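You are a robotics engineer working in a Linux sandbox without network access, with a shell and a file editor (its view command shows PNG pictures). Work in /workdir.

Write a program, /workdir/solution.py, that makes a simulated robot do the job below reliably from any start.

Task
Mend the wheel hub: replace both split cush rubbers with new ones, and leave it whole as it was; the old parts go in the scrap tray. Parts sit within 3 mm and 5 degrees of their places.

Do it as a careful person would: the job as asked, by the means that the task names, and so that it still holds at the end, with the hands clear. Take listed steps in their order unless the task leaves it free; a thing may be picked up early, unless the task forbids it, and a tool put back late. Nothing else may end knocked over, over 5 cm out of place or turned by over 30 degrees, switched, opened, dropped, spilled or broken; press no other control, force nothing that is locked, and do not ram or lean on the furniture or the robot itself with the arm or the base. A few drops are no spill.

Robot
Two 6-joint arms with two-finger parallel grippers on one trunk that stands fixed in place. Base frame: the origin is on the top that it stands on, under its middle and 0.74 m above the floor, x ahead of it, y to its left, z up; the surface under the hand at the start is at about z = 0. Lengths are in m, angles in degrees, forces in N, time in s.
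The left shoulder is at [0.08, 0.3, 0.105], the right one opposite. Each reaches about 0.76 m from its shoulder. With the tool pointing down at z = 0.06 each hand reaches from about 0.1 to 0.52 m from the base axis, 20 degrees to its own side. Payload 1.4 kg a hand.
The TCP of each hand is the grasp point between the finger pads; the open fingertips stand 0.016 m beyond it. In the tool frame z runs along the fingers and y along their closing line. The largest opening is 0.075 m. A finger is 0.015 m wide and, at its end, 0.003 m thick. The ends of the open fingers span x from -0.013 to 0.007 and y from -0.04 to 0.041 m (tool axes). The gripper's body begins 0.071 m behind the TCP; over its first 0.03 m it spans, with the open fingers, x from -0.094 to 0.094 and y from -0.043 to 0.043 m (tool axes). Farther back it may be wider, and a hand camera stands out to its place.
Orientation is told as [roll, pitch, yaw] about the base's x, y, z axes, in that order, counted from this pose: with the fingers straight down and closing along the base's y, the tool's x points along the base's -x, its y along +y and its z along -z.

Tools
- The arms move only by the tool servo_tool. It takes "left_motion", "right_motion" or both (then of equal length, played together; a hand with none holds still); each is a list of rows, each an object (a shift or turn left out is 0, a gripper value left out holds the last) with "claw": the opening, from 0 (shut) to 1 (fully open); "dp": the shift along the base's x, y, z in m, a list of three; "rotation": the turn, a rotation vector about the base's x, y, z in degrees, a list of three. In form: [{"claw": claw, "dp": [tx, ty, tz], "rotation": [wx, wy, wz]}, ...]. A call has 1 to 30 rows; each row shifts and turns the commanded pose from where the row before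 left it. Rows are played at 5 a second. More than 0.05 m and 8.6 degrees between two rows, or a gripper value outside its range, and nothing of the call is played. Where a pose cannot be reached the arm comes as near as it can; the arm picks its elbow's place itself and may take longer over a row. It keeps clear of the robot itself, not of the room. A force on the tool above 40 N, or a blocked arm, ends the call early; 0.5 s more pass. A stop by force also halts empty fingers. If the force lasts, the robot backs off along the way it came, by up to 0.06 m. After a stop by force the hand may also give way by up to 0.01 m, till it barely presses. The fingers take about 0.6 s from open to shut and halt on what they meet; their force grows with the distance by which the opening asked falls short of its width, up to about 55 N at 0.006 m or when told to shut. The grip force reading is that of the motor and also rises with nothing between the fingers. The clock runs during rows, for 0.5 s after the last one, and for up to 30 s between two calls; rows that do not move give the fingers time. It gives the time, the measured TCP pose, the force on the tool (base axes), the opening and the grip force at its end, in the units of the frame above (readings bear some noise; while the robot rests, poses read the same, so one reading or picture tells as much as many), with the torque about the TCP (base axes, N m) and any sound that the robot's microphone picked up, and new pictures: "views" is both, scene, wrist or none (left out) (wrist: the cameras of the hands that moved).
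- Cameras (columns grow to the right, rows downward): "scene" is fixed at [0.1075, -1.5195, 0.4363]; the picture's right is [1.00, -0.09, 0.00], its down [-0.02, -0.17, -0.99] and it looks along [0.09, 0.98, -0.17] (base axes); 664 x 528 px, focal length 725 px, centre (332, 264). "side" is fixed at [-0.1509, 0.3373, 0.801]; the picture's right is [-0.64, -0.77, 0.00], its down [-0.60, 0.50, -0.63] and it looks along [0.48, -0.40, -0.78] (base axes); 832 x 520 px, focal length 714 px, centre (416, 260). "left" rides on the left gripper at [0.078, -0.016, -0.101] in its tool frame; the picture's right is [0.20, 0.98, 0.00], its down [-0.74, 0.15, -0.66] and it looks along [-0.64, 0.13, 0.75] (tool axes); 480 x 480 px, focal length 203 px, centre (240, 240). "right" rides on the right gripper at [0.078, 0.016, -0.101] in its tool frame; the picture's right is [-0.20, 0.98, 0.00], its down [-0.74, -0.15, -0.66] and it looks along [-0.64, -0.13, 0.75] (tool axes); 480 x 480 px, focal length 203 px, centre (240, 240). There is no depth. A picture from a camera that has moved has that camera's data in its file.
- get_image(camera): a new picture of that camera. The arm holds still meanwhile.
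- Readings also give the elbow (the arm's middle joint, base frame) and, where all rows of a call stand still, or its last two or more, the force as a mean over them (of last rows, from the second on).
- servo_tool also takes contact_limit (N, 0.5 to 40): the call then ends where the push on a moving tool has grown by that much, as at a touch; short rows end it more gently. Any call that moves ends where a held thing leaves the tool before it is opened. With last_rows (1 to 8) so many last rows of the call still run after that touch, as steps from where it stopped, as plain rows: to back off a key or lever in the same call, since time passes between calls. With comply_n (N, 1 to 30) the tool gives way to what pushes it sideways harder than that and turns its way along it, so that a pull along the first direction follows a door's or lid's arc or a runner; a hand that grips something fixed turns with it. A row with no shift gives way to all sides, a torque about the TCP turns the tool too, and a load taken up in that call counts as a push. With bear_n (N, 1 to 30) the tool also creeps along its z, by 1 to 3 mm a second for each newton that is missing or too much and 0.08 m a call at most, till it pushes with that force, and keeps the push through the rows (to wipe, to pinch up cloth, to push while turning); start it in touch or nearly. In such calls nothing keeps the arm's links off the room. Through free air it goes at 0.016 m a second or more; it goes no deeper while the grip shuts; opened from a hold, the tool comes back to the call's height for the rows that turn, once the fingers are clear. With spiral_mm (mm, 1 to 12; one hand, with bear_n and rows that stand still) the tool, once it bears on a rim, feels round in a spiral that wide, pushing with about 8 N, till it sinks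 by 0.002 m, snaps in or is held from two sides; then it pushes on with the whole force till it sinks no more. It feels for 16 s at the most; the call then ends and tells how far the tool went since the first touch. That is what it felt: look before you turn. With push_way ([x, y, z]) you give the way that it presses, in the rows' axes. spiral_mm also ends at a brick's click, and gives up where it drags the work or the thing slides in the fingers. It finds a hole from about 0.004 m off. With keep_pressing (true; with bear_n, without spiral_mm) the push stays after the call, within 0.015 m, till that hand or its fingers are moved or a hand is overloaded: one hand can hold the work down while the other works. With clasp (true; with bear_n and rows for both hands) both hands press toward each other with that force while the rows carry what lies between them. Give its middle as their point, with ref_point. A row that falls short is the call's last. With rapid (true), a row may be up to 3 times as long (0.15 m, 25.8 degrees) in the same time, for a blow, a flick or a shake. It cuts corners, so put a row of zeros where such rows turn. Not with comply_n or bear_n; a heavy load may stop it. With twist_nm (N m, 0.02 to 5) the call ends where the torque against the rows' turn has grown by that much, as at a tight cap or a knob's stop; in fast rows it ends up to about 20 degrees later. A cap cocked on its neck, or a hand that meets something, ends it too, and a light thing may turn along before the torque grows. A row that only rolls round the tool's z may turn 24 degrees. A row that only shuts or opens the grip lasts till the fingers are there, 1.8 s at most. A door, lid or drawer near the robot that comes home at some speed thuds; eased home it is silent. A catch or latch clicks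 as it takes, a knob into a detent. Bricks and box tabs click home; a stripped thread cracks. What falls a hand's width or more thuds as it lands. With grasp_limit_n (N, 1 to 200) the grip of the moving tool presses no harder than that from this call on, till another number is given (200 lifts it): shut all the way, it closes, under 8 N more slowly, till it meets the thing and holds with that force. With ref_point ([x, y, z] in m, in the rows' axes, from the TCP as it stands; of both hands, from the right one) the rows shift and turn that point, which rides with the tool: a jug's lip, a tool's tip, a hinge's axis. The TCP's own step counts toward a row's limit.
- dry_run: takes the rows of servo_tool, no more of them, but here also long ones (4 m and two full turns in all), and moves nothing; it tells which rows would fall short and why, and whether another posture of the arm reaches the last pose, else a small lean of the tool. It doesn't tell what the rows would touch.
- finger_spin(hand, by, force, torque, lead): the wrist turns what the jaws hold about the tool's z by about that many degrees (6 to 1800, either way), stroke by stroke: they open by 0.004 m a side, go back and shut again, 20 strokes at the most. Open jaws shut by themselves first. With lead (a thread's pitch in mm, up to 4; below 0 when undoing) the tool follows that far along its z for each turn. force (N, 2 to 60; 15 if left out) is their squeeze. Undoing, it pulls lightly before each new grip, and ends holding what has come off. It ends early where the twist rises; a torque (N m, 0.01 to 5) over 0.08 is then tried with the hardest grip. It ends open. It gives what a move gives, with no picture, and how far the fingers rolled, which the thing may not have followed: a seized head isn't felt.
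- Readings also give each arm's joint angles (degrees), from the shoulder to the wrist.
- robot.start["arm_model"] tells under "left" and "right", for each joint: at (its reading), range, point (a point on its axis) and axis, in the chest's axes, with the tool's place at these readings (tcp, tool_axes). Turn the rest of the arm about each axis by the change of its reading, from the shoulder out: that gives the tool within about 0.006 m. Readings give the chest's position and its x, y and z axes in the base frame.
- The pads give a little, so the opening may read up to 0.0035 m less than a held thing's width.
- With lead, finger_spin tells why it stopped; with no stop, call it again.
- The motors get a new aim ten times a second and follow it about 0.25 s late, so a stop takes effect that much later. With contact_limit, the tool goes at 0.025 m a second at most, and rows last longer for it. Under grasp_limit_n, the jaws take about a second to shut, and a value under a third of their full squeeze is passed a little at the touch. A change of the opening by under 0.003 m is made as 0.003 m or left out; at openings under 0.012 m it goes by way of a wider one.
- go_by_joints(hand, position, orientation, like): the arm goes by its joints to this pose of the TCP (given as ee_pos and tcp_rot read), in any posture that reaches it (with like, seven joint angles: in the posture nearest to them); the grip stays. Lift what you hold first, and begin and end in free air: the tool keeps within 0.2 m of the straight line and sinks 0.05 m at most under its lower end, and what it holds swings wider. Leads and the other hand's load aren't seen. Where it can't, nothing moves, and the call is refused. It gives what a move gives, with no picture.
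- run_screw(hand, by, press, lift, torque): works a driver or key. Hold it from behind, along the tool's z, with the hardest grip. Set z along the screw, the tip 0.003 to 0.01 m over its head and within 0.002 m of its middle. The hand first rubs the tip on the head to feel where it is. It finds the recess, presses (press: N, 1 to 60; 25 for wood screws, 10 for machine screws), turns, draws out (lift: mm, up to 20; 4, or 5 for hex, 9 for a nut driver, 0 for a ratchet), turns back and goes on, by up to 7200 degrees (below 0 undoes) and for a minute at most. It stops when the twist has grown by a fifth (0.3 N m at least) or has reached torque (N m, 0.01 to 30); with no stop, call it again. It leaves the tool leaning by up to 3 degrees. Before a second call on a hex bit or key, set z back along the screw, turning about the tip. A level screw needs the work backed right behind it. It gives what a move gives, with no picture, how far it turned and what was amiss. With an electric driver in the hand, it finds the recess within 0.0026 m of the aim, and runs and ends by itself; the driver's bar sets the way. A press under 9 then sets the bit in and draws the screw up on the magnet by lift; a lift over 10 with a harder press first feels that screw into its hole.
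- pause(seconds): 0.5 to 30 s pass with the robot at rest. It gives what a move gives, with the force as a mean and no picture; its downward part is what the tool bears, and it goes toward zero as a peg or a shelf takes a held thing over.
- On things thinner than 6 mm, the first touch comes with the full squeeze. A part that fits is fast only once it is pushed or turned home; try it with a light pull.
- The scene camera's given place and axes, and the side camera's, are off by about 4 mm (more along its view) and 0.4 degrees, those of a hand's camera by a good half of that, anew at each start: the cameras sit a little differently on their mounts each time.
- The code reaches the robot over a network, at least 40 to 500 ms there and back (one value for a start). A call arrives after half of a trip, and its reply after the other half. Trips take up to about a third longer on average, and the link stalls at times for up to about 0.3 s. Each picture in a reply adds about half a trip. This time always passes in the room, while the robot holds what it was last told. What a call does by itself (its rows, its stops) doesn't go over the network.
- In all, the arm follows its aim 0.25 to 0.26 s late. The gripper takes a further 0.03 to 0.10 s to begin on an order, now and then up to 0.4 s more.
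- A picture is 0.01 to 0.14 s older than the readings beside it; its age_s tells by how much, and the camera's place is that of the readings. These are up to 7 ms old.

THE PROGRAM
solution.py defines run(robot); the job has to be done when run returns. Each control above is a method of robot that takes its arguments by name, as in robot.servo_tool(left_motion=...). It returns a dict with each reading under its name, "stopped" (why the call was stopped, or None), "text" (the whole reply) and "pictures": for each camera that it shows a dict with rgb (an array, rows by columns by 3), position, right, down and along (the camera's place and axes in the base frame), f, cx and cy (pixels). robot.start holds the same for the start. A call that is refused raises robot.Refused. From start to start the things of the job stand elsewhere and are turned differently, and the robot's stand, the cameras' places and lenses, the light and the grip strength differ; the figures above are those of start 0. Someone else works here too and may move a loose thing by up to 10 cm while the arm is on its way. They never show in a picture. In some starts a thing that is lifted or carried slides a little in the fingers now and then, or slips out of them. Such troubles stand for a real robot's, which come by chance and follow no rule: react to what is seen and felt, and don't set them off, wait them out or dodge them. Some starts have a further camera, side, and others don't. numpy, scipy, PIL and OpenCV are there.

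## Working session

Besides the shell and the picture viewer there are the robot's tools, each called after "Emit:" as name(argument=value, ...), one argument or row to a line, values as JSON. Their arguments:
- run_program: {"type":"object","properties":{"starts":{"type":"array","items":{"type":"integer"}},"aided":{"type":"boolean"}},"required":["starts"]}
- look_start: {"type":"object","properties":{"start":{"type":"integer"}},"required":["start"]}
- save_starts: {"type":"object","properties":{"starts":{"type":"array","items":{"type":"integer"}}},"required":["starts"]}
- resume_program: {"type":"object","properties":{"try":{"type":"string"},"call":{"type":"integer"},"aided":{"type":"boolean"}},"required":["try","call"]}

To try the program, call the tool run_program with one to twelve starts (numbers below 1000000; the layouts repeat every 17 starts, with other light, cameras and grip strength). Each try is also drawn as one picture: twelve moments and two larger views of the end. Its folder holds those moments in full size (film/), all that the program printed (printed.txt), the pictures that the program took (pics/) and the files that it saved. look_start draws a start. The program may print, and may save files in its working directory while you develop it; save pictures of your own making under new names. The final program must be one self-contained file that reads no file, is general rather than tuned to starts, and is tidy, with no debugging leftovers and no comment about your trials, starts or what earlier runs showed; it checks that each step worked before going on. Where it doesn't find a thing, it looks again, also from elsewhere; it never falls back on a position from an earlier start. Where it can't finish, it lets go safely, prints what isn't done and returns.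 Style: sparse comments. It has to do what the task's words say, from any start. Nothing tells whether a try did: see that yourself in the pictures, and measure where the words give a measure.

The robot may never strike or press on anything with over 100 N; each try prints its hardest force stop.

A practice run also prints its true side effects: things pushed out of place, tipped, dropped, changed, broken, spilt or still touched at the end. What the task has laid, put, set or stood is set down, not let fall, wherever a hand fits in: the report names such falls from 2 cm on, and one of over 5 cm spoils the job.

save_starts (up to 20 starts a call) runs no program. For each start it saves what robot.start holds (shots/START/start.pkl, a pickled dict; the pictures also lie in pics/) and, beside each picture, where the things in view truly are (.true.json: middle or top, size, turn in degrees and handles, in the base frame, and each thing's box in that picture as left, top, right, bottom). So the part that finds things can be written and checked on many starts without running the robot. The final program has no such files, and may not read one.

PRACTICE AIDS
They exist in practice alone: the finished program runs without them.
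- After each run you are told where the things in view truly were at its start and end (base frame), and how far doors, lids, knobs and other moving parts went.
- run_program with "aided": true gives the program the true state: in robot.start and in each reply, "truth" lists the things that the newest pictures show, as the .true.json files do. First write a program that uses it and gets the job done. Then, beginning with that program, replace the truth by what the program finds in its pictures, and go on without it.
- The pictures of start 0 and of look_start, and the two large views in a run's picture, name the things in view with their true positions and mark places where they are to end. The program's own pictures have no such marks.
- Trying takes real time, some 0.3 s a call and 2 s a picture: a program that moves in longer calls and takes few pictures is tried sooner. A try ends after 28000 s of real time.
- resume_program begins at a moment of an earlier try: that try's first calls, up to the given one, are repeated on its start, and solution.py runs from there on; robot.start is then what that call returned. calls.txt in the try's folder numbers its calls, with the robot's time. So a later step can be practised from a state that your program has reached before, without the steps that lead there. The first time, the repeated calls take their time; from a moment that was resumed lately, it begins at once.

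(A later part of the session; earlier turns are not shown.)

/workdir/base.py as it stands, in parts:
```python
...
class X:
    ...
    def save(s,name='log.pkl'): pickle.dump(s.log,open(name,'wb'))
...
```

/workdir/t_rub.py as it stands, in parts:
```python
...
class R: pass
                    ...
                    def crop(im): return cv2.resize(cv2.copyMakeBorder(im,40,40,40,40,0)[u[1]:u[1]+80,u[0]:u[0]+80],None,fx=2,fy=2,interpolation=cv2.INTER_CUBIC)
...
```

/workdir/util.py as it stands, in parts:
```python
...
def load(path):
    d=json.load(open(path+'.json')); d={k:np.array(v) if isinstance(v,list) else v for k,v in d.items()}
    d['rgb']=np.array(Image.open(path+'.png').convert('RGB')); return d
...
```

```bash
cd /workdir && cat src/4_kinematics.py src/5_arm.py src/6_scene.py
```

```text
JOINT_RANGE = np.array([(-148, 173), (-88, 118), (25, 175), (-88, 88), (2, 178), (-118, 118)]) * DEG
SHOULDER, UPPER_ARM, FOREARM = np.array([0.02, 0, 0.105]), 0.264, np.array([-0.06, 0, 0.245])
WRIST_LINK, TCP_OFFSET, DOWN = 0.074, np.array([0.044, 0, 0.1663]), np.diag([-1.0, 1, -1])
OPEN, TIP = 0.075, np.array([0, 0, 0.016])

# Balls (x, y, z, radius) that fill the links.
UPPER_BALLS = np.array([(0, 0, z, 0.042) for z in np.linspace(0.06, UPPER_ARM, 5)])
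FORE_BALLS = np.array([(-0.06, 0, z, 0.042) for z in np.linspace(0.04, 0.245, 5)])
WRIST_BALLS = np.array([(0, 0, 0.035, 0.04), (-0.051, 0, 0.07, 0.04)])


def hand_balls(side, opening):
    w = opening / 2
    half = np.array([(-0.002, w + 0.003, 0.009, 0.008), (-0.005, w + 0.006, -0.01, 0.012),
                     (-0.012, w + 0.01, -0.033, 0.018), (-0.02, w + 0.012, -0.058, 0.02),
                     (-0.062, w + 0.012, -0.06, 0.022), (-0.025, 0.03, -0.085, 0.023), (-0.066, 0.03, -0.085, 0.025)])
    middle = [(-0.044, 0, -0.12, 0.034), (-0.044, 0, -0.165, 0.036), (0.01, 0, -0.128, 0.014),
              (0.045, -0.01 * side, -0.118, 0.014), (0.08, -0.016 * side, -0.105, 0.02)]
    return np.vstack([half, half * (1, -1, 1, 1), middle])


class Chain:
    """The geometry of an arm whose joints lie at their readings plus offsets."""

    def __init__(self, side, offsets=np.zeros(6), shift=np.zeros(3)):
        self.side, self.offsets, self.base = side, offsets, np.array([0.06, 0.3 * side, 0]) + shift

    def frames(self, q):
        q, side = np.moveaxis(q + self.offsets, -1, 0), self.side
        upper = pose(self.base, spin(Z, -side * q[0])) @ pose(SHOULDER, spin(Y, q[1]))
        fore = upper @ pose(Z * UPPER_ARM, spin(Y, q[2]))
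        wrist = fore @ pose(FOREARM, spin(Y, q[3]))
        hand = wrist @ pose(Z * WRIST_LINK, spin(X, side * (np.pi / 2 - q[4])) @ spin(Z, -side * q[5]))
        return upper, fore, wrist, hand @ pose(TCP_OFFSET)

    def tool(self, q):
        return self.frames(q)[3]

    def joints(self, T):
        """Joint readings for a tool pose. Out of reach, the elbow's is out of its range."""
        x, y, z = np.moveaxis(apply(T, -TCP_OFFSET) - self.base, -1, 0)
        azimuth = np.arctan2(y, x)
        R = spin(Z, -azimuth) @ T[..., :3, :3]
        pitch = np.arctan2(R[..., 0, 2], R[..., 2, 2]) % (2 * np.pi)
        out = np.hypot(x, y) - SHOULDER[0] - WRIST_LINK * np.sin(pitch)
        up = z - SHOULDER[2] - WRIST_LINK * np.cos(pitch)
        fore = norm(FOREARM)
        bend = np.arccos(np.clip((out ** 2 + up ** 2 - UPPER_ARM ** 2 - fore ** 2) / (2 * UPPER_ARM * fore), -1, 1))
        shoulder = np.arctan2(out, up) - np.arctan2(fore * np.sin(bend), UPPER_ARM + fore * np.cos(bend))
        elbow = bend - np.arctan2(FOREARM[0], FOREARM[2])
        return np.stack([-self.side * azimuth, shoulder, elbow, pitch - shoulder - elbow,
                         np.pi / 2 + self.side * np.arcsin(np.clip(R[..., 1, 2], -1, 1)),
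                         -self.side * np.arctan2(R[..., 1, 0], R[..., 1, 1])], -1) - self.offsets

    def balls(self, q, hand):
        """Centres and radii of the balls that fill the arm, from the upper arm to the hand."""
        parts = UPPER_BALLS, FORE_BALLS, WRIST_BALLS, hand
        centres = [apply(frame, balls[:, :3]) for frame, balls in zip(self.frames(q), parts)]
        return np.concatenate(centres, -2), np.concatenate([balls[:, 3] for balls in parts])

    def perch(self, azimuth, reach, height, lean):
        """A posture in free air; the azimuth counts toward the robot's middle."""
        yaw = -self.side * azimuth * DEG
        return within_range(self.joints(stance(self.base + polar(reach, yaw, height), yaw, lean * DEG)))


def joint_margin(q):
    return np.minimum(q - JOINT_RANGE[:, 0], JOINT_RANGE[:, 1] - q).min(-1)


def within_range(q):
    return np.clip(q, JOINT_RANGE[:, 0] + 1.5 * DEG, JOINT_RANGE[:, 1] - 1.5 * DEG)


def stance(point, yaw, lean, tool_point=(0, 0, 0)):
    """The tool pose with tool_point at point, the pads upright and the fingers leaning toward yaw."""
    return pose(point, spin(Z, yaw) @ spin(Y, -np.asarray(lean)) @ DOWN) @ pose(-np.asarray(tool_point))


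def outside(*excess):
    """Signed distance from a convex body, given how far a point exceeds its bounds."""
    excess = np.array(np.broadcast_arrays(*excess))
    return norm(np.maximum(excess, 0), axis=0) + np.minimum(excess.max(0), 0)


def to_post(P, radius, top):
    return outside(norm(P[..., :2], axis=-1) - radius, P[..., 2] - top)


def to_rod(P, a, b, radius):
    share = np.clip(((P - a) * (b - a)).sum(-1, keepdims=True) / ((b - a) ** 2).sum(-1, keepdims=True), 0, 1)
    return norm(P - a - share * (b - a), axis=-1) - radius


def to_tray(P):
    x, y, z = np.moveaxis(np.abs(P), -1, 0)
    return outside(np.abs(outside(x - TRAY_HALF[0] + 0.002, y - TRAY_HALF[1] + 0.002)) - 0.003, z - TRAY_H)


def to_leaflet(P):
    x, y, z = np.moveaxis(P, -1, 0)
    front = (z * LEAFLET_RUN - x * LEAFLET_H) / np.hypot(LEAFLET_RUN, LEAFLET_H)
    return outside(np.max([front, z - LEAFLET_H - 0.01, x - LEAFLET_DEPTH], 0), np.abs(y) - LEAFLET_HALF - 0.01)


def to_mast(P):
    return np.minimum(to_post(P, 0.055, 0.1), to_rod(P, 0.08 * Z, np.array([-0.18, 0, 0.56]), 0.025))


def gripper_outlines(opening):
    """Point sets in the tool frame whose outlines hide the gripper in its camera's picture."""
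    outlines = [lattice([-0.1, -0.002], [-0.052, 0.052], [-0.11, -0.06]),
                lattice([-0.1, -0.005], [-0.045, 0.045], [-0.2, -0.1])]
    for side in (1, -1):
        root = (lattice([-0.085, 0.008], [0, 0.028], [-0.06]) + Y * opening / 2) * (1, side, 1)
        tip = (lattice([-0.004, 0.008], [0, 0.002], [0.016]) + Y * opening / 2) * (1, side, 1)
        outlines.append(np.vstack(finger_lines(side, opening) + [root, tip]))
    return outlines


class Arm:
    """One arm with its camera. read is the tool pose as the motors tell it, T the corrected one."""

    def __init__(self, robot, name):
        self.robot, self.name, self.side = robot, name, 1 if name == "left" else -1
        self.chain = self.nominal = Chain(self.side)
        self.load = self.hold = None
        self.mount_errors = []
        self.note(robot.start)
        self.first_q, self.first_place = self.q, self.read[:3, 3]

    def note(self, reply):
        R = Rotation.from_euler("xyz", reply[f"{self.name}_tcp_rot"], degrees=True).as_matrix()
        self.read = pose(reply[f"{self.name}_ee_pos"], R @ DOWN)
        self.q = self.nominal.joints(self.read)
        self.width = float(reply[f"{self.name}_gripper_width"])
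        self.force = np.array(reply[f"{self.name}_force"], float)
        self.picture = (reply.get("pictures") or {}).get(self.name)
        self.stopped = reply.get("stopped")
        record(self, reply)  # dbg

    @property
    def T(self):
        return self.chain.tool(self.q)

    @property
    def home(self):
        return self.chain.perch(-35, 0.2, 0.21, 25)

    def corrected(self, errors):
        """The chain with these joint offsets and this position error in the first posture."""
        drift = Chain(self.side, errors[:6]).tool(self.first_q)[:3, 3] - self.first_place
        return Chain(self.side, errors[:6], errors[6:] - drift)

    def look(self):
        if self.picture is None:
            self.send([{"dp": [0, 0, 0]}], views="wrist")
        view, self.picture = View(self.picture), None
        view.T = inv(self.read) @ view.T
        if self.load is None and self.width > OPEN - 0.001:
            self.find_fingers(view)
        view.T = view.mount = pose(np.median(self.mount_errors or [0 * Z], 0)) @ view.T
        for points in gripper_outlines(self.width):
            view.cover(points)
        view.open = cv2.erode(view.open, np.ones((3, 3)))
        view.arm, view.q, view.T = self, self.q, self.T @ view.mount
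        keep(self, view)  # dbg
        return view

    def find_fingers(self, view):
        T, quality = track(view, np.eye(4), lambda eye: finger_edges(self.width), 0 * Z,
                           (9, 7, 5, 4, 3, 2, 2), doubt=(0.005, 1e-4))
        view.drawn = []  # dbg
        if quality > 0.6:
            self.mount_errors.append(-T[:3, 3])

    def send(self, rows, **options):
        self.note(self.robot.servo_tool(**{f"{self.name}_motion": rows}, **options))

    def play(self, postures, opening=None, look=False, **options):
        """Go through these postures, one a row."""
        poses = list(self.nominal.tool(np.vstack([postures, postures[-1]])))
        while poses:
            part, poses = [self.read] + poses[:30], poses[30:]
            rows = [{"dp": (b - a)[:3, 3].tolist(), "rotation": (rotvec(b[:3, :3] @ a[:3, :3].T) / DEG).tolist()}
                    for a, b in zip(part, part[1:])]
            if opening is not None:
                rows[0]["claw"] = min(1.0, opening / OPEN)
            self.send(rows, **options, **({"views": "wrist"} if look and not poses else {}))
            if self.stopped or poses and norm((self.read - part[-1])[:3, 3]) > 0.012:
                break

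    def follow(self, waypoints, **options):
        """Go by the joints from posture to posture."""
        pace, postures = 0.035 if self.load is None else 0.025, []
        for a, b in zip([self.q] + waypoints, waypoints):
            fine = self.nominal.tool(np.linspace(a, b, 9))
            shift = norm(np.diff(fine[:, :3, 3], axis=0), axis=1).max()
            angle = norm(rotvec(fine[1:, :3, :3] @ np.swapaxes(fine[:-1, :3, :3], 1, 2)), axis=1).max()
            postures.extend(np.linspace(a, b, int(8 * max(shift / pace, angle / (6 * DEG))) + 2)[1:])
        self.play(postures, **options)

    def glide(self, goal, pace=0.012, **options):
        """Go straight to a tool pose."""
        start = self.T
        shift, angle = (goal - start)[:3, 3], rotvec(goal[:3, :3] @ start[:3, :3].T)
        rows = int(max(norm(shift) / pace, norm(angle) / (3 * DEG))) + 1
        share = np.arange(1, rows + 1)[:, None] / rows
        poses = pose(start[:3, 3] + share * shift, turn(share * angle) @ start[:3, :3])
        self.play(within_range(self.chain.joints(poses)), **options)
        say("      glide off", ((self.T - goal)[:3, 3] * 1000).round(1), (rotvec(self.T[:3, :3] @ goal[:3, :3].T) / DEG).round(1))  # dbg

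    def grip(self, opening, **options):
        self.send([{"claw": min(1.0, opening / OPEN)}, {"dp": [0, 0, 0]}], **options)


class Calibration:
    """Learns the errors of both arms' readings from sights of parts that stand upright on the bench."""

    DOUBT = np.r_[np.array([0.4, 0.4, 0.4, 4, 3, 4]) * DEG, 0.003, 0.003, 0.003]

    def __init__(self, arms):
        self.arms, self.errors, self.sights = arms, np.zeros((2, 9)), []

    def learn(self, view, T, pivot, height, unmoved=False):
        """T has its pivot at this height; all unmoved sights show one and the same pose. Gives T corrected."""
        seen = inv(view.arm.chain.tool(view.q)) @ T
        known = sum(sight[0] is view.arm for sight in self.sights) > 1
        if tilt_of(T) > (4 if known else 14) * DEG or abs(apply(T, pivot)[2] - height) > (0.012 if known else 0.04):
            return T
        weight = min(1.0, 0.2 / norm(apply(T, pivot) - view.eye)) ** 1.5
        self.sights.append((view.arm, view.q, seen @ pose(pivot), height, weight, unmoved))
        self.sights = [sight for age, sight in enumerate(self.sights[::-1]) if sight[5] or age < 16][::-1]
        arms, q, things, heights, weights, shared = (np.array(column) for column in zip(*self.sights))

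        def misfit(errors):
            P = things.copy()
            for arm, own in zip(self.arms, errors.reshape(2, 9)):
                if (arms == arm).any():
                    P[arms == arm] = arm.corrected(own).tool(q[arms == arm]) @ things[arms == arm]
            level = np.column_stack([P[:, :2, 2] / (0.3 * DEG), (P[:, 2, 3] - heights) / 0.001]) * weights[:, None]
            flat = np.column_stack([P[:, :2, 3] / 0.0015, wrap(np.arctan2(P[:, 1, 0], P[:, 0, 0]) - yaw_of(T)) / (0.4 * DEG)])[shared]
            if shared.any():
                flat = (flat - np.average(flat, 0, weights[shared] ** 2)) * weights[shared, None]
            return np.r_[level.ravel(), flat.ravel(), (errors.reshape(2, 9) / self.DOUBT).ravel()]

        fit = least_squares(misfit, self.errors.ravel(), x_scale=np.tile(self.DOUBT, 2), loss="soft_l1", f_scale=2, max_nfev=12)
        self.errors = fit.x.reshape(2, 9)
        for arm, own in zip(self.arms, self.errors):
            arm.chain = arm.corrected(own)
        view.T = view.arm.chain.tool(view.q) @ view.mount
        own = self.errors[self.arms.index(view.arm)]  # dbg
        say("      offsets", view.arm.name, (own[:6] / DEG).round(1), (own[6:] * 1000).round(1), "was", brief(T, pivot[2]), "now", brief(view.arm.chain.tool(view.q) @ seen, pivot[2]))  # dbg
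        return view.arm.chain.tool(view.q) @ seen


class Thing:
    def __init__(self, kind, T):
        self.kind, self.T = kind, T

    @property
    def balls(self):
        if self.kind == "carrier":
            return np.vstack([np.column_stack([P, np.full(len(P), radius)]) for P, radius in
                              ((ring(0.076, PLATE_Z - 0.003, 14), 0.01), (POCKETS + Z * (PIN_Z + 0.007), 0.007))])
        return np.array([(0, 0, RUBBER_H / 2, 0.019)])

    def distance(self, P):
        local = apply(inv(self.T), P)
        if self.kind == "carrier":
            return np.minimum(to_post(local, TIP_R, BOLT_Z), to_post(local, BOSS_R, SPACER_Z))
        if self.kind == "hub":
            return np.minimum(to_post(local, FLANGE_R, 0.046), to_post(local, RIM_R, PROUD_Z))
        if self.kind == "tray":
            return to_tray(local)
        if self.kind == "leaflet":
            return to_leaflet(local)
        return to_post(local, RUBBER_R, RUBBER_H)


class Planner:
    """Finds stances and routes that keep an arm clear of the things and of the robot."""

    def __init__(self, arms):
        self.arms, self.things = arms, []

    def gaps(self, arm, q, opening, skip=(), alone=False):
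        """For each obstacle, how far the arm and its load stay from it in these postures."""
        hand = hand_balls(arm.side, opening)
        if arm.load is not None:
            balls = arm.load.balls
            hand = np.vstack([hand, np.column_stack([apply(arm.hold, balls[:, :3]), balls[:, 3]])])
        P, radii = arm.chain.balls(q, hand)
        gaps = [P[..., 2], to_mast(P)]
        gaps += [thing.distance(P) for thing in self.things if thing not in skip and thing is not arm.load]
        other = self.arms[arm is self.arms[0]]
        centres, sizes = other.chain.balls(other.home if alone else other.q, hand_balls(other.side, OPEN))
        gaps.append((cdist(P.reshape(-1, 3), centres) - sizes).min(1).reshape(P.shape[:-1]) - 0.015)
        gaps = [(gap - radii).min(-1) for gap in gaps]
        own = np.minimum(to_post(P - arm.nominal.base, 0.05, 0.15), to_rod(P, P[..., :1, :], P[..., 4:5, :], 0.035))
        return np.array(gaps + [(own - radii)[..., -len(hand):].min(-1)])

    def rate(self, arm, poses, heights, opening, skip=()):
        """The cost of working at each tool pose, coming straight down through these heights."""
        q = arm.chain.joints(pose(np.outer(heights, Z))[:, None] @ poses)
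        margin = joint_margin(q).min(0)
        cost = ramp(margin, 10 * DEG, 0) + 0.3 * (q[0, :, 5] / 1.5) ** 2 + 0.4 * (q[0, :, 4] - np.pi / 2) ** 2
        cost += ramp(q[0, :, 2], 60 * DEG, 25 * DEG)
        cost[margin < 1.5 * DEG] = np.inf
        able = np.isfinite(cost)
        if able.any():
            gaps = self.gaps(arm, q[:, able], opening, skip, alone=True).min(1)
            cost[able] += np.where(gaps.min(0) > 0.001, 3 * (ramp(gaps[1:], 0.04, 0) ** 2).sum(0), np.inf)
        return cost

    def route(self, arm, goal, opening):
        """Postures that lead to the goal posture."""
        ends = np.array([arm.q, goal])
        T = arm.chain.tool(ends)
        inward = unit((arm.chain.base - T[:, :3, 3]) * (1, 1, 0))
        shifts = lattice([0, 0.04, 0.08, 0.14], [0, 0.06, 0.14])
        vias = arm.chain.joints(pose(shifts[:, :1, None] * Z + shifts[:, 1:, None] * inward) @ T)
        vias = within_range(vias)
        vias[0] = ends
        least = np.minimum(self.gaps(arm, ends, opening).min(1) - 0.003, 0.008)

        def cost(a, b, n):
            q = np.linspace(a, b, n)
            gaps = self.gaps(arm, q, opening)
            length = norm(np.diff(arm.chain.tool(q)[..., :3, 3], axis=0), axis=-1).sum(0) + 0.1 * norm(b - a, axis=-1)
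            near = (ramp(gaps, 0.045, 0) ** 2).sum(0).mean(0)
            return np.where((gaps.min(1).T > least).all(-1).T, length * (1 + 25 * near), np.inf)

        first, last = (cost(np.broadcast_to(ends[i], vias[:, i].shape), vias[:, i], 9) for i in (0, 1))
        total = first[:, None] + cost(*np.broadcast_arrays(vias[:, None, 0], vias[None, :, 1]), 25) + last
        if not np.isfinite(total.min()):
            return None
        i, j = np.unravel_index(total.argmin(), total.shape)
        say("      route", shifts[i], shifts[j], round(total.min(), 2))  # dbg
        return [vias[i, 0]] * bool(i) + [vias[j, 1]] * bool(j) + [goal]
```

```bash
cd /workdir && cat src/7_job.py src/9_dbg.py build.py util.py
```

```text
PERCHES = [(40, 0.22, 0.22, 25), (45, 0.17, 0.18, 5), (-25, 0.17, 0.18, 10), (95, 0.15, 0.18, 5),
           (5, 0.22, 0.22, 25), (70, 0.22, 0.22, 25), (-95, 0.15, 0.18, 5)]
YAWS = np.arange(-180, 180, 10) * DEG
RUBBER_LEANS = np.array([10, 0, 20, 30, 42]) * DEG
CARRIER_LEANS = np.array([35, 28, 42]) * DEG
RUBBER_GAP, CARRIER_GAP = 0.042, 0.06


class Job:
    def __init__(self, robot):
        self.robot = robot
        self.arms = [Arm(robot, "left"), Arm(robot, "right")]
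        self.planner, self.calibration = Planner(self.arms), Calibration(self.arms)
        self.things = self.planner.things
        self.hub = self.carrier = self.tray = self.leaflet = None
        self.kinds, self.views, self.scrapped = [None] * 5, [], []

    def add(self, kind, T):
        self.things.append(Thing(kind, T))
        return self.things[-1]

    def travel(self, arm, q, opening=None, look=True):
        other = self.arms[arm is self.arms[0]]
        route = self.planner.route(arm, q, max(arm.width, opening or 0))
        if route is None:
            raise Retry("no clear way for the arm")
        arm.follow(route, opening=opening, look=look)
        if norm((arm.read - arm.nominal.tool(q))[:3, 3]) > 0.015:
            raise Retry("the arm did not get there")

    def use(self, arm):
        other = self.arms[arm is self.arms[0]]
        if norm(other.q - other.home) > 0.15:
            self.travel(other, other.home, look=False)

    def survey(self):
        fixed = [View(picture) for name, picture in self.robot.start["pictures"].items() if name not in ("left", "right")]
        first = [arm.look() for arm in self.arms]
        for arm in self.arms:
            up = within_range(arm.chain.joints(raised(arm.T, max(0, 0.16 - arm.T[2, 3]))))
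            arm.follow([up, arm.chain.perch(0, *PERCHES[0][1:]), arm.chain.perch(*PERCHES[0])], look=True)
            self.views.append(arm.look())
        for guess in spot(fixed + self.views, CARRIER_DISC):
            for view in self.views:
                T = find_carrier(view, guess, (0.03, 0.06))
                if T is not None:
                    guess = self.calibration.learn(view, T, Z * PLATE_Z, PLATE_Z, unmoved=True)
                    self.carrier = self.carrier or self.add("carrier", guess)
            if self.carrier:
                break
        self.carrier.T = guess
        self.hub = self.add("hub", guess)
        for view in first + self.views:
            view.T = view.arm.chain.tool(view.q) @ view.mount
        self.leaflet = self.add("leaflet", find_leaflet(first + self.views, guess))
        for arm in self.arms:
            self.travel(arm, arm.chain.perch(*PERCHES[1]))
            self.views.append(arm.look())
        self.views += fixed
        self.tray = self.add("tray", find_tray(self.views))
        for place, score in spot_rubbers(self.views, "good"):
            say("      spot", place, round(score, 2), self.free(place))  # dbg
            if self.free(place) and score > 0.4:
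                self.add("good", upright(place))
        self.bare = bare_bench(self.views)

    def free(self, place):
        P = np.r_[place, 0.005]
        bases = any(abs(P[0] - arm.nominal.base[0]) < 0.05 and abs(P[1] - arm.nominal.base[1]) < 0.115 for arm in self.arms)
        return not bases and to_mast(P) > 0.01 and all(thing.distance(P) > 0.005 for thing in self.things)

    def best(self, arm, poses, heights, opening, skip, extra=0.0):
        cost = self.planner.rate(arm, poses, heights, opening, skip) + extra
        return cost.min(), poses[cost.argmin()]

    def see_carrier(self, arm, on_hub):
        view = arm.look()
        T = find_carrier(view, self.carrier.T)
        if T is None:
            raise Retry("carrier not seen")
        self.carrier.T = self.calibration.learn(view, T, Z * PLATE_Z, PLATE_Z - PIN_Z * (not on_hub))
        if on_hub:
            self.hub.T = self.carrier.T
        return self.carrier.T

    def see_hub(self, arm):
        view = arm.look()
        found = find_hub(view, self.hub.T)
        if found is None:
            raise Retry("hub not seen")
        self.hub.T = self.calibration.learn(view, found[0], Z * FACE_Z, FACE_Z)
        self.kinds = [new or old for new, old in zip(found[1], self.kinds)]
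        return self.hub.T

    def see_rubber(self, arm, rubber):
        T = find_rubber(arm.look(), rubber.T, rubber.kind, 0.13)
        if T is None:
            raise Retry("rubber not seen")
        rubber.T = T
        return T

    def see_load(self, arm):
        view, guess = arm.look(), arm.T @ arm.hold
        if arm.load.kind == "carrier":
            T = find_carrier(view, guess, (0.015,))
            view.cover(apply(T, np.vstack([ring(TIP_R + 0.001, z, 40) for z in (PLATE_Z, PLATE_Z - PLATE_T)] + [ring(0.015, SPACER_Z, 12)])))
        else:
            step = WARMER if arm.load.kind == "split" else BLACKER
            T, quality = track(view, guess, lambda eye: rubber_edges(eye, step), Z * RUBBER_H / 2, (5, 4, 3, 2, 2), doubt=(0.002, 0.03))
            say("      held", round(quality, 2))  # dbg
            view.cover(apply(T, np.vstack([ring(RUBBER_R + 0.001, z, 20) for z in (0, RUBBER_H)])))
        arm.hold = inv(arm.T) @ T
        say("      hold", brief(arm.hold), "world", brief(T))  # dbg
        return view

    def seize(self, arm, where, grip, see, heights, opening):
        """Come down on a thing, looking at each height. grip is the tool pose for the thing at where."""
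        grip = inv(where) @ grip
        self.use(arm)
        self.travel(arm, arm.chain.joints(raised(where @ grip, heights[0])), opening)
        for height in heights[1:]:
            planned, where = where, see()
            if norm((where - planned)[:3, 3]) > 0.02:
                raise Retry("the thing is not where it was")
            arm.glide(raised(where @ grip, height), look=height > 0, **({} if height else {"contact_limit": 12}))
        if norm((arm.T - where @ grip)[:3, 3]) > 0.0015:
            arm.glide(where @ grip, contact_limit=12)
        arm.grip(0)
        return where

    def take_carrier(self, on_hub):
        T = self.carrier.T
        yaws = yaw_of(T) + np.pi + (np.arange(5)[:, None] * FIFTH + np.array([0, -8, 8, -16, 16]) * DEG).ravel()
        yaw, lean = lattice(yaws, CARRIER_LEANS).T
        grips = inv(T) @ stance(apply(T, Z * 0.095), yaw, lean, TIP + 0.002 * X)
        options = []
        for arm in self.arms:
            cost = 2 * np.abs(wrap(yaw - yaws[0], FIFTH)) + 3 * np.abs(lean - CARRIER_LEANS[0])
            if not on_hub:
                cost += self.planner.rate(arm, self.hub.T @ grips, (0, 0.06), CARRIER_GAP, (self.hub,))
            cost, grip = self.best(arm, T @ grips, (0, 0.06), CARRIER_GAP, (self.carrier, self.hub)[:1 + on_hub], cost)
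            if on_hub and np.isfinite(cost):
                cost += self.parking(arm, inv(grip) @ T)[0]
            options.append((cost, arm, grip))
        cost, arm, grip = min(options, key=lambda option: option[0])
        say("  take carrier", arm.name, [round(o[0], 2) for o in options])  # dbg
        if not on_hub:
            self.use(arm)
            self.travel(arm, arm.chain.joints(raised(self.hub.T @ inv(T) @ grip, 0.04)), OPEN)
            self.see_hub(arm)
        where = self.seize(arm, T, grip, lambda: self.see_carrier(arm, on_hub), (0.06, 0.018, 0), CARRIER_GAP)
        arm.load, arm.hold = self.carrier, inv(arm.T) @ where
        arm.glide(raised(arm.T, 0.05), pace=0.006, look=True)
        self.see_load(arm)
        return arm

    def parking(self, arm, hold):
        room = cv2.distanceTransform(self.bare.astype(np.uint8), cv2.DIST_L2, 5)[::4, ::4] * CELL
        P, room = BENCH[::4, ::4][room > 0.09], room[room > 0.09]
        gap = np.min([thing.distance(P) - (thing.kind == "good") * 0.025 for thing in self.things if thing is not self.carrier], 0)
        cost = 3 * norm(P - self.hub.T[:3, 3], axis=1) + 2 * ramp(np.minimum(gap, room + 0.01), 0.135, 0.09) ** 2
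        order = np.argsort(cost)
        order = order[gap[order] > 0.092][:120]
        if not len(order):
            return np.inf, None
        out = np.arctan2(*(P[order] - arm.chain.base)[:, 1::-1].T)
        yaw = out[:, None] + np.array([0, -30, 30, -60, 60]) * DEG - yaw_of(inv(hold) @ pose(R=DOWN))
        places = pose(P[order, None] - Z * PIN_Z, spin(Z, yaw)).reshape(-1, 4, 4)
        return self.best(arm, places @ inv(hold), (0, 0.09), CARRIER_GAP, (self.carrier,), np.repeat(cost[order], 5))

    def park(self, arm):
        cost, goal = self.parking(arm, arm.hold)
        say("  park", brief(goal @ arm.hold), round(cost, 2))  # dbg
        place = goal @ arm.hold
        self.travel(arm, arm.chain.joints(raised(goal, 0.07)), look=False)
        arm.glide(raised(goal, 0.015), look=True)
        self.see_load(arm)
        arm.glide(raised(place @ inv(arm.hold), -0.006), pace=0.005, contact_limit=6)
        self.let_go(arm, CARRIER_GAP, 0.06)
        self.see_carrier(arm, False)

    def let_go(self, arm, opening, rise):
        arm.load.T = arm.T @ arm.hold
        arm.grip(opening)
        arm.load = arm.hold = None
        arm.glide(raised(arm.T, rise), look=True)

    def inspect(self):
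        options = []
        for arm in self.arms:
            out = unit((self.hub.T[:3, 3] - arm.chain.base) * (1, 1, 0))
            poses = stance(self.hub.T[:3, 3] + 0.02 * out + 0.165 * Z, YAWS, 20 * DEG)
            options.append(self.best(arm, poses, (0,), OPEN, ()) + (arm,))
        _, goal, arm = min(options, key=lambda option: option[0] + norm((option[2].T - option[1])[:3, 3]))
        self.use(arm)
        self.travel(arm, arm.chain.joints(goal), OPEN)
        self.see_hub(arm)
        say("  pockets", self.kinds)  # dbg

    def seat(self, pocket):
        return self.hub.T @ pose(POCKETS[pocket] + Z * SEAT_Z)

    def plan_move(self, source, target, depth, skips, hovers):
        """The arm and its two stances for carrying a rubber, gripped this deep."""
        options = []
        for arm, lean in itertools.product(self.arms, RUBBER_LEANS):
            tip = Z * (RUBBER_H - depth + 0.005 * np.sin(lean))
            (a, pick), (b, place) = (self.best(arm, stance(apply(T, tip), YAWS, lean, TIP), (0, hover), RUBBER_GAP, skip)
                                     for T, skip, hover in zip((source, target), skips, hovers))
            options.append((a + b + abs(lean - RUBBER_LEANS[0]), arm, pick, place))
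        cost, arm, pick, place = min(options, key=lambda option: option[0])
        say("  move", arm.name, round(cost, 2), (arm.chain.joints(pick) / DEG).round(), (arm.chain.joints(place) / DEG).round())  # dbg
        return arm, pick, place

    def tray_place(self):
        places = [self.tray.T @ pose((x, 0, TRAY_FLOOR)) for x in (0.027, -0.027)]
        return places[len(self.scrapped) % 2]

    def scrap(self, pocket):
        arm, pick, place = self.plan_move(self.seat(pocket), self.tray_place(), 0.01, ((self.hub,), ()), (0.045, 0.09))
        where = self.seize(arm, self.seat(pocket), pick, lambda: (self.see_hub(arm), self.seat(pocket))[1], (0.045, 0.016, 0), RUBBER_GAP)
        arm.load, arm.hold = self.add("split", where), inv(arm.T) @ where
        arm.glide(raised(arm.T, 0.05), pace=0.006, look=True)
        view = self.see_load(arm)
        find_hub(view, self.hub.T)
        self.kinds[pocket] = "empty"
        self.travel(arm, arm.chain.joints(raised(place, 0.09)))
        view = self.see_load(arm)
        self.tray.T = nearest_half(find_tray([view]), self.tray.T)
        goal = onto(place, arm.hold, self.tray_place())
        arm.glide(raised(goal, 0.035))
        arm.glide(raised(goal, 0.006))
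        arm.glide(raised(goal, -0.003), pace=0.005, contact_limit=6)
        self.scrapped.append(arm.load)
        self.let_go(arm, RUBBER_GAP, 0.09)
        arm.look()

    def refill(self, pocket):
        rubber = next(thing for thing in self.things if thing.kind == "good")
        arm, pick, place = self.plan_move(rubber.T, self.seat(pocket), 0.013, ((rubber,), (self.hub,)), (0.09, 0.06))
        where = self.seize(arm, rubber.T, pick, lambda: self.see_rubber(arm, rubber), (0.09, 0.025, 0), RUBBER_GAP)
        arm.load, arm.hold = rubber, inv(arm.T) @ where
        arm.glide(raised(arm.T, 0.09), look=True)
        self.see_load(arm)
        self.travel(arm, arm.chain.joints(raised(place, 0.06)))
        for height in (0.026, 0.02, 0.02, 0):
            view = self.see_load(arm)
            self.hub.T = find_hub(view, self.hub.T)[0]
            say("    in pocket frame", brief(inv(self.seat(pocket)) @ arm.T @ arm.hold))  # dbg
            arm.glide(raised(onto(arm.T, arm.hold, self.seat(pocket)), height + 0.002 * (not height)), look=True, **({} if height else {"contact_limit": 12, "pace": 0.005}))
        view = self.see_load(arm)
        self.hub.T = find_hub(view, self.hub.T)[0]
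        say("    in pocket frame", brief(inv(self.seat(pocket)) @ arm.T @ arm.hold))  # dbg
        self.things.remove(rubber)
        self.let_go(arm, RUBBER_GAP, 0.045)
        self.see_hub(arm)

    def mount(self, arm):
        self.travel(arm, arm.chain.joints(raised(self.hub.T @ inv(arm.hold), 0.06)))
        for height in (0.035, 0.025, 0.024, 0.012, 0):
            view = self.see_load(arm)
            T, quality = track(view, self.hub.T, lambda eye: hub_edges(eye, ["good"] * 5), Z * FACE_Z, doubt=(0.002, 0.005))
            self.hub.T = T
            say("    hub", brief(T, FACE_Z), round(quality, 2), "carrier in hub frame", brief(inv(T) @ arm.T @ arm.hold, PIN_Z))  # dbg
            arm.glide(raised(T @ inv(arm.hold), height), look=True, **({} if height > 0.02 else {"contact_limit": 12, "pace": 0.005}))
        self.see_load(arm)
        self.let_go(arm, CARRIER_GAP, 0.06)
        self.see_carrier(arm, True)

    def work(self):
        self.survey()
        self.park(self.take_carrier(True))
        self.inspect()
        for pocket in [i for i, kind in enumerate(self.kinds) if kind == "split"]:
            self.scrap(pocket)
            self.inspect()
            self.refill(pocket)
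        self.mount(self.take_carrier(False))
        for arm in self.arms:
            self.travel(arm, arm.home, look=False)


def nearest_half(T, guess):
    twist = yaw_of(inv(guess) @ T)
    return T @ pose(R=spin(Z, wrap(twist, np.pi) - twist))


def onto(tool, hold, target):
    """The tool pose, turned as little as can be, that brings a held round thing to the target."""
    T = pose(R=turn(np.cross((tool @ hold)[:3, 2], target[:3, 2]))) @ tool
    return pose((target - T @ hold)[:3, 3]) @ T


def run(robot):
    try:
        Job(robot).work()
    finally:
        finish()


import pickle, os, time
np.set_printoptions(precision=4, suppress=True, linewidth=200)
QUIET = ["      pocket"]
RECORDS, VIEWS, LINES = [], [], []
TRUTH = {}


def say(*a):
    LINES.append(" ".join(str(x) for x in a))
    if not str(a[0]).startswith("    "):
        print(*a)


def brief(T, z=0.0):
    return f"{(apply(T, Z * z) * 1000).round(1)} rot {np.degrees(rotvec(T[:3, :3])).round(1)}"


def record(arm, reply):
    RECORDS.append((arm.name, {k: v for k, v in reply.items() if k != "pictures"}))
    n = arm.name
    say(f"    [{len(RECORDS) - 2}] t {reply.get('time')} {n} {reply[n + '_ee_pos']} {reply[n + '_tcp_rot']} F {reply[n + '_force']} w {reply[n + '_gripper_width']} {reply[n + '_grasp_force']}",
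        str(reply.get("stopped") or "")[:150], reply.get("sound") or "")
    if reply.get("truth"):
        new = [f"{t['name'][:7]} {t['centre']} {t['yaw']} {t['tilt']}" for t in reply["truth"] if "centre" in t and any(k in t["name"] for k in ("cush", "carrier", "spacer", "wheel hub", "tray")) and "leaflet" not in t["name"]]
        fresh = [t for t in new if t not in TRUTH]
        TRUTH.update({t: 1 for t in new})
        if fresh:
            say("      TRUTH", "; ".join(fresh))


def keep(arm, view):
    VIEWS.append((len(RECORDS) - 2, arm.name, view, arm.T, arm.width))
    if len(VIEWS) > 12:
        flush(len(VIEWS) - 12)


def flush(upto):
    for i in range(upto):
        if VIEWS[i] is not None:
            n, name, view, T, width = VIEWS[i]
            cv2.imwrite(f"o{n:03d}_{name}.jpg", overlay(view, 2, 3)[..., ::-1], [cv2.IMWRITE_JPEG_QUALITY, 85])
            KEPT.append(dict(n=n, name=name, T=view.T, tool=T, width=width, position=view.picture["position"]))
            VIEWS[i] = None


KEPT = []


def finish():
    flush(len(VIEWS))
    open("log.txt", "w").write("\n".join(LINES) + "\n")
    pickle.dump((RECORDS, KEPT), open("log.pkl", "wb"))


def overlay(view, k=2, last=3):
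    im = cv2.resize(np.clip(255 * (np.asarray(view.picture["rgb"]) / 255) ** 0.8, 0, 255).astype(np.uint8), None, fx=k, fy=k, interpolation=cv2.INTER_CUBIC)
    hid = cv2.resize(view.open, None, fx=k, fy=k, interpolation=cv2.INTER_NEAREST) < 0.5
    im[..., 2][hid] = np.minimum(255, im[..., 2][hid].astype(int) + 45)
    for uv, ok in getattr(view, "drawn", [])[-last:]:
        for u, o in zip((uv + 0.5) * k - 0.5, ok):
            if np.abs(u).max() < 5000:
                cv2.circle(im, (int(round(u[0])), int(round(u[1]))), 1, (0, 255, 0) if o else (255, 0, 255), -1)
    return im
import glob,sys
final=len(sys.argv)>1 and sys.argv[1]=='final'
out=''
for f in sorted(glob.glob('src/*.py')):
    if final and 'dbg' in f: continue
    out+=''.join(l for l in open(f) if not (final and l.rstrip().endswith('# dbg')))
if len(sys.argv)>1 and not final: out+=open(sys.argv[1]).read()
open('solution.py','w').write(out); compile(out,'solution.py','exec')
import numpy as np, cv2, json, pickle
from PIL import Image
def load(path):
    d=json.load(open(path+'.json')); d={k:np.array(v) if isinstance(v,list) else v for k,v in d.items()}
    d['rgb']=np.array(Image.open(path+'.png').convert('RGB')); return d
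def proj(p,P):
    Rm=np.array([p['right'],p['down'],p['along']]); q=(np.asarray(P)-p['position'])@Rm.T
    return np.stack([p['cx']+p['f']*q[...,0]/q[...,2],p['cy']+p['f']*q[...,1]/q[...,2]],-1)
def circ(c,r,z,n=100):
    a=np.linspace(0,2*np.pi,n); return np.stack([c[0]+r*np.cos(a),c[1]+r*np.sin(a),z+0*a],1)
def show(p,curves,box=None,k=4,gain=1.0):
    im=np.clip(p['rgb']*gain,0,255).astype(np.uint8); x0,y0,x1,y1=box or (0,0,im.shape[1],im.shape[0])
    im=cv2.resize(im[y0:y1,x0:x1],None,fx=k,fy=k,interpolation=cv2.INTER_CUBIC)
    for c in curves:
        uv=(proj(p,c)-[x0,y0])*k-0.5
        for u in uv: cv2.circle(im,(int(round(u[0])),int(round(u[1]))),0,(255,0,255),-1)
    return im
def rect(p,c,z,half=0.1,res=0.00025):
    g=np.arange(-half,half,res); Y,Xx=np.meshgrid(-g,-g)
    uv=proj(p,np.stack([c[0]+Xx,c[1]+Y,z+0*Y],-1)).astype(np.float32)-0.5
    return cv2.remap(p['rgb'],uv[...,0],uv[...,1],cv2.INTER_CUBIC)
def sv(im,name='v/a.png'): Image.fromarray(im).save(name)
```

```bash
cd /workdir && ls runs/007_start0 runs/007_start0/film; cat mont.py; cd runs/007_start0 && python3 ../../mont.py 2 0.8 o028_left.jpg o021_left.jpg o035_left.jpg o036_left.jpg; ls -la v/m.png ../../v/m.png
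```

```text
runs/007_start0:
calls.txt
film
film.png
log.pkl
log.txt
o000_left.jpg
o000_right.jpg
o001_left.jpg
o002_right.jpg
o003_left.jpg
o004_right.jpg
o006_left.jpg
o007_left.jpg
o010_left.jpg
o012_left.jpg
o015_left.jpg
o016_left.jpg
o017_left.jpg
o018_left.jpg
o021_left.jpg
o022_left.jpg
o027_left.jpg
o028_left.jpg
o029_left.jpg
o030_left.jpg
o034_left.jpg
o035_left.jpg
o036_left.jpg
pics
printed.txt
solution.py

runs/007_start0/film:
00_0s.png
01_7s.png
02_16s.png
03_22s.png
04_29s.png
05_35s.png
06_47s.png
07_53s.png
08_60s.png
09_66s.png
10_73s.png
11_75s.png
import sys
from PIL import Image, ImageDraw
def mont(files,out,cols=3,scale=1.0):
    ims=[Image.open(f).convert('RGB') for f in files]
    w=int(max(i.size[0] for i in ims)*scale); h=int(max(i.size[1] for i in ims)*scale)
    M=Image.new('RGB',(w*min(cols,len(ims)),h*((len(ims)+cols-1)//cols)))
    for k,(f,i) in enumerate(zip(files,ims)):
        i=i.resize((int(i.size[0]*scale),int(i.size[1]*scale)),Image.LANCZOS)
        ImageDraw.Draw(i).text((3,3),f.split('/')[-1],fill='yellow')
        M.paste(i,((k%cols)*w,(k//cols)*h))
    M.save(out)
if __name__=='__main__':
    mont(sys.argv[3:],'v/m.png',int(sys.argv[1]),float(sys.argv[2]))
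-rw-r--r-- 1 agent agent 2906749 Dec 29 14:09 ../../v/m.pngTraceback (most recent call last):
  File "/workdir/runs/007_start0/../../mont.py", line 13, in <module>
    mont(sys.argv[3:],'v/m.png',int(sys.argv[1]),float(sys.argv[2]))
    ~~~~^^^^^^^^^^^^^^^^^^^^^^^^^^^^^^^^^^^^^^^^^^^^^^^^^^^^^^^^^^^^
  File "/workdir/runs/007_start0/../../mont.py", line 11, in mont
    M.save(out)
    ~~~~~~^^^^^
    fp = builtins.open(filename, "w+b")
FileNotFoundError: [Errno 2] No such file or directory: 'v/m.png'
ls: cannot access 'v/m.png': No such file or directory
```

```bash
cd /workdir && R=runs/007_start0 && python3 mont.py 2 0.8 $R/o028_left.jpg $R/o021_left.jpg $R/o035_left.jpg $R/o036_left.jpg
```

```text
(no output)
```

View /workdir/v/m.png

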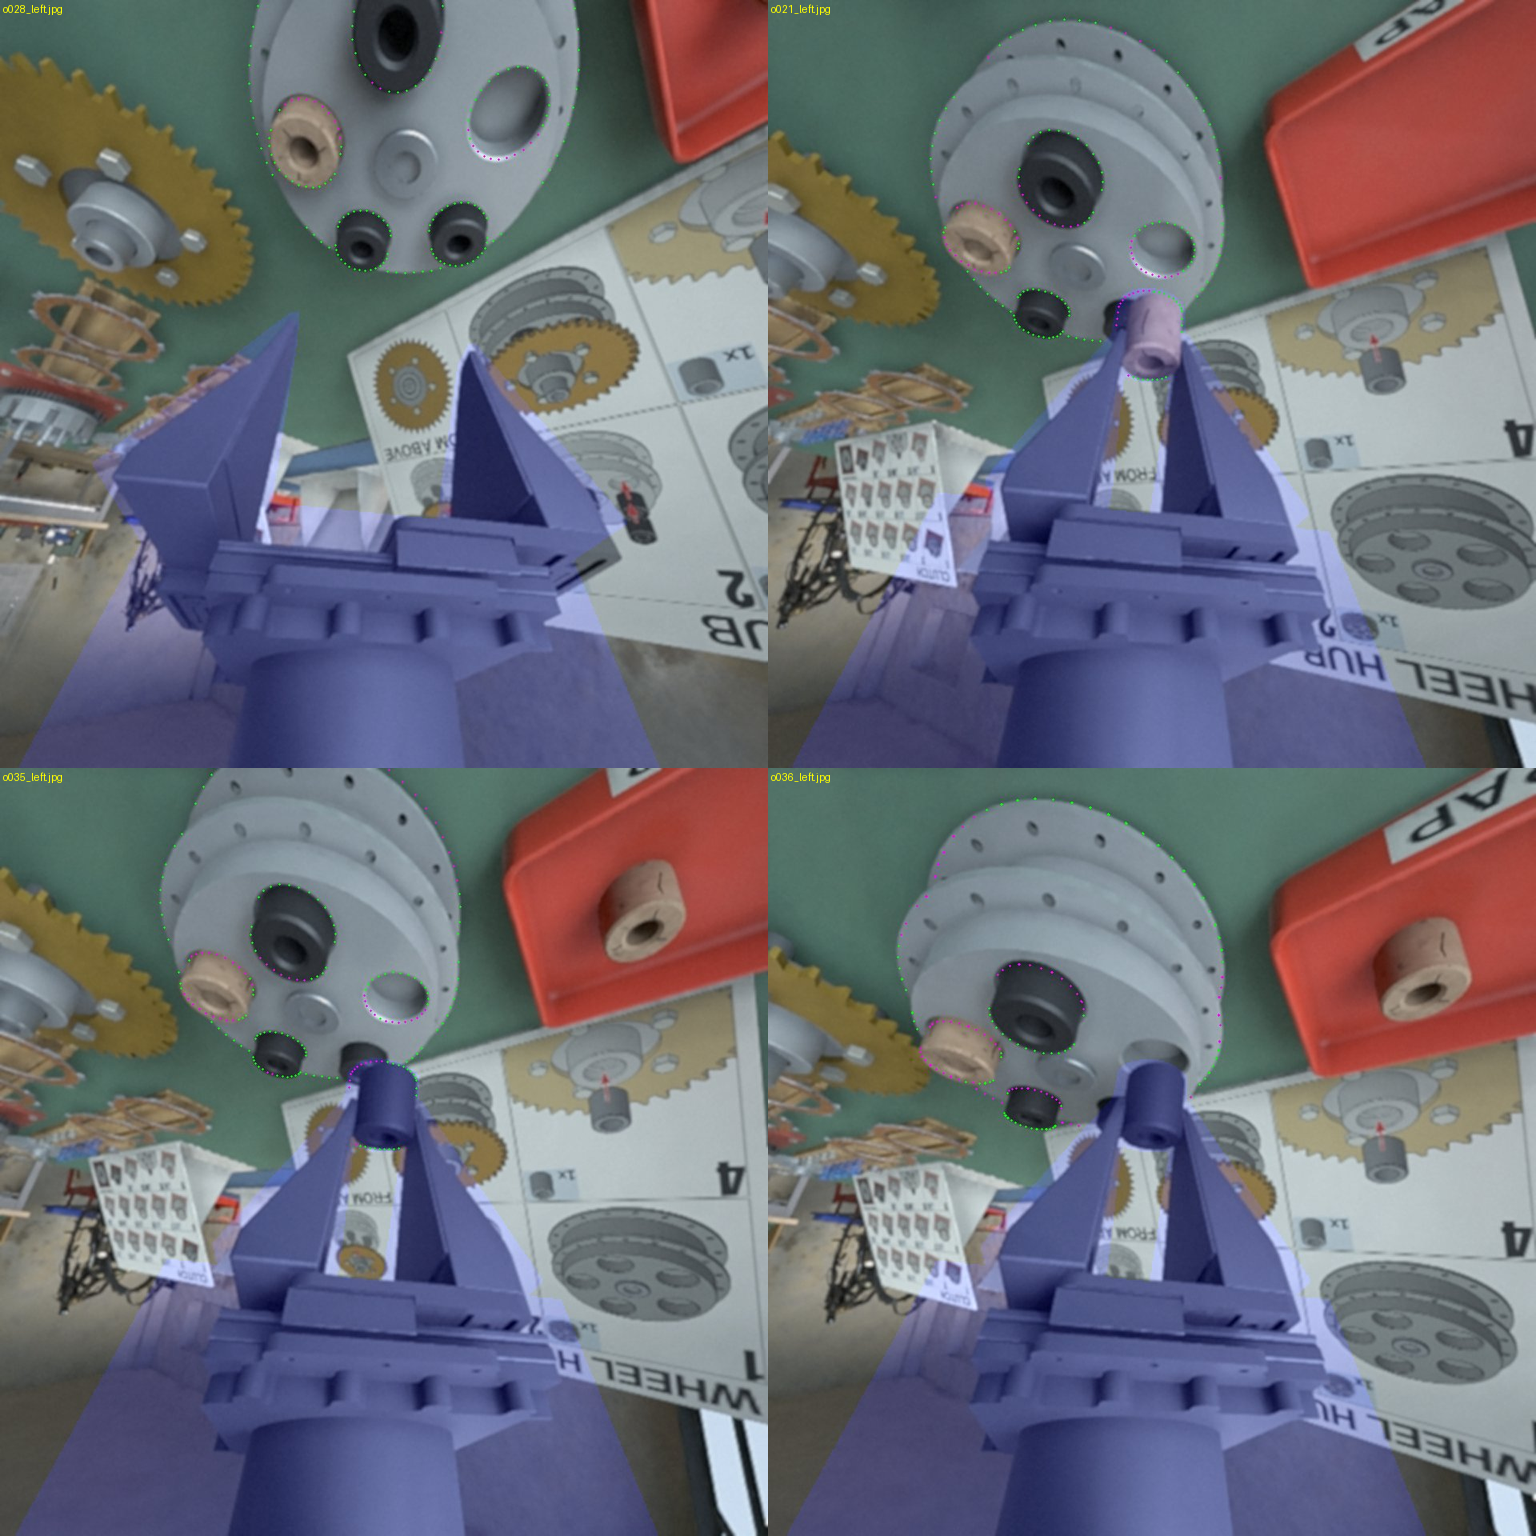

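```bash
cd /workdir && ls runs/007_start0/pics | head -50; cat runs/007_start0/calls.txt | cut -c1-120 | tail -22; python3 - <<'E'
import json,glob
d=json.load(open(glob.glob('shots/0/pics/*left*.true.json')[0]))
for t in (d if isinstance(d,list) else d.get('things',d)):
    print(t)
E
```

```text
000_left.json
000_left.png
000_right.json
000_right.png
000_scene.json
000_scene.png
000_side.json
000_side.png
001_left.json
001_left.png
002_right.json
002_right.png
004_left.json
004_left.png
005_right.json
005_right.png
008_left.json
008_left.png
009_left.json
009_left.png
013_left.json
013_left.png
016_left.json
016_left.png
019_left.json
019_left.png
021_left.json
021_left.png
022_left.json
022_left.png
023_left.json
023_left.png
027_left.json
027_left.png
029_left.json
029_left.png
035_left.json
035_left.png
036_left.json
036_left.png
038_left.json
038_left.png
039_left.json
039_left.png
044_left.json
044_left.png
045_left.json
045_left.png
047_left.json
047_left.png
15 35.5 s servo_tool
16 38.0 s servo_tool
17 39.7 s servo_tool
18 41.2 s servo_tool
19 42.8 s servo_tool
20 44.0 s servo_tool
21 46.6 s servo_tool
22 49.2 s servo_tool
23 51.1 s servo_tool
24 52.5 s servo_tool
25 53.9 s servo_tool
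26 55.1 s servo_tool
27 57.5 s servo_tool
28 59.7 s servo_tool
29 61.8 s servo_tool
30 63.8 s servo_tool
31 65.6 s servo_tool
32 66.6 s servo_tool
33 67.8 s servo_tool
34 70.2 s servo_tool
35 73.2 s servo_tool
36 74.9 s servo_tool
{'name': 'cush rubber', 'centre': [0.188, 0.02, 0.014], 'size': [0.03, 0.03, 0.028], 'yaw': -129.0, 'tilt': 0, 'foot_top_z': [0.0, 0.028]}
{'name': 'cush rubber', 'centre': [0.141, 0.137, 0.014], 'size': [0.03, 0.03, 0.028], 'yaw': -176.0, 'tilt': 0, 'foot_top_z': [0.0, 0.028]}
{'name': 'cush rubber', 'centre': [0.324, -0.044, 0.062], 'size': [0.03, 0.03, 0.028], 'yaw': -90.0, 'tilt': 0, 'foot_top_z': [0.048, 0.076]}
{'name': 'sprocket carrier', 'centre': [0.31, 0.0, 0.082], 'size': [0.169, 0.169, 0.052], 'yaw': -90.0, 'tilt': 0, 'foot_top_z': [0.056, 0.108]}
{'name': 'axle spacer', 'centre': [0.31, 0.0, 0.112], 'size': [0.026, 0.026, 0.028], 'yaw': -90.0, 'tilt': 0, 'foot_top_z': [0.098, 0.126]}
{'name': 'split cush rubber', 'centre': [0.273, -0.027, 0.062], 'size': [0.03, 0.03, 0.028], 'yaw': -90.0, 'tilt': 0, 'foot_top_z': [0.048, 0.076]}
{'name': 'scrap tray', 'top': [0.353, 0.178, 0.004], 'size': [0.144, 0.104], 'yaw': -86.0}
{'name': 'cork friction plate', 'centre': [0.415, -0.4, 0.016], 'size': [0.129, 0.129, 0.003], 'yaw': -12.0, 'tilt': 0, 'foot_top_z': [0.014, 0.017]}
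{'name': 'scrap tray', 'centre': [0.353, 0.178, 0.015], 'size': [0.15, 0.11, 0.03], 'yaw': -86.0, 'tilt': 0, 'foot_top_z': [0.0, 0.03], 'box': [0, 0, 212, 164]}
{'name': 'cork friction plate', 'centre': [0.255, -0.4, 0.016], 'size': [0.129, 0.129, 0.003], 'yaw': -64.0, 'tilt': 0, 'foot_top_z': [0.014, 0.017]}
{'name': 'ribbed board', 'centre': [0.415, -0.48, 0.007], 'size': [0.3, 0.068, 0.014], 'yaw': -90.0, 'tilt': 0, 'foot_top_z': [0.0, 0.014]}
{'name': 'ribbed board', 'centre': [0.255, -0.48, 0.007], 'size': [0.3, 0.068, 0.014], 'yaw': -90.0, 'tilt': 0, 'foot_top_z': [0.0, 0.014]}
{'name': 'cork friction plate', 'centre': [0.415, -0.56, 0.016], 'size': [0.129, 0.129, 0.003], 'yaw': -38.0, 'tilt': 0, 'foot_top_z': [0.014, 0.017]}
{'name': 'wheel hub leaflet', 'centre': [0.542, 0.013, 0.133], 'size': [0.42, 0.193, 0.265], 'yaw': -86.0, 'tilt': 0, 'foot_top_z': [0.0, 0.265], 'box': [0, 147, 176, 480]}
{'name': 'cork friction plate', 'centre': [0.255, -0.56, 0.016], 'size': [0.129, 0.129, 0.003], 'yaw': -90.0, 'tilt': 0, 'foot_top_z': [0.014, 0.017]}
{'name': 'wheel hub', 'centre': [0.31, 0.0, 0.033], 'size': [0.152, 0.152, 0.066], 'yaw': -90.0, 'tilt': 0, 'foot_top_z': [0.0, 0.066]}
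```

```bash
cd /workdir && python3 - <<'E'
from PIL import Image
import numpy as np
ims=[]
for n in ('027','029','039','044','045','047'):
    im=Image.open(f'runs/007_start0/pics/{n}_left.png').convert('RGB').crop((190,150,290,260)).resize((500,550),Image.BICUBIC)
    a=np.array(im).astype(float); a=255*(a/255)**0.7
    ims.append(a.astype(np.uint8))
Image.fromarray(np.vstack([np.hstack(ims[:3]),np.hstack(ims[3:])])).save('v/a.png')
E
```

```text
(no output)
```

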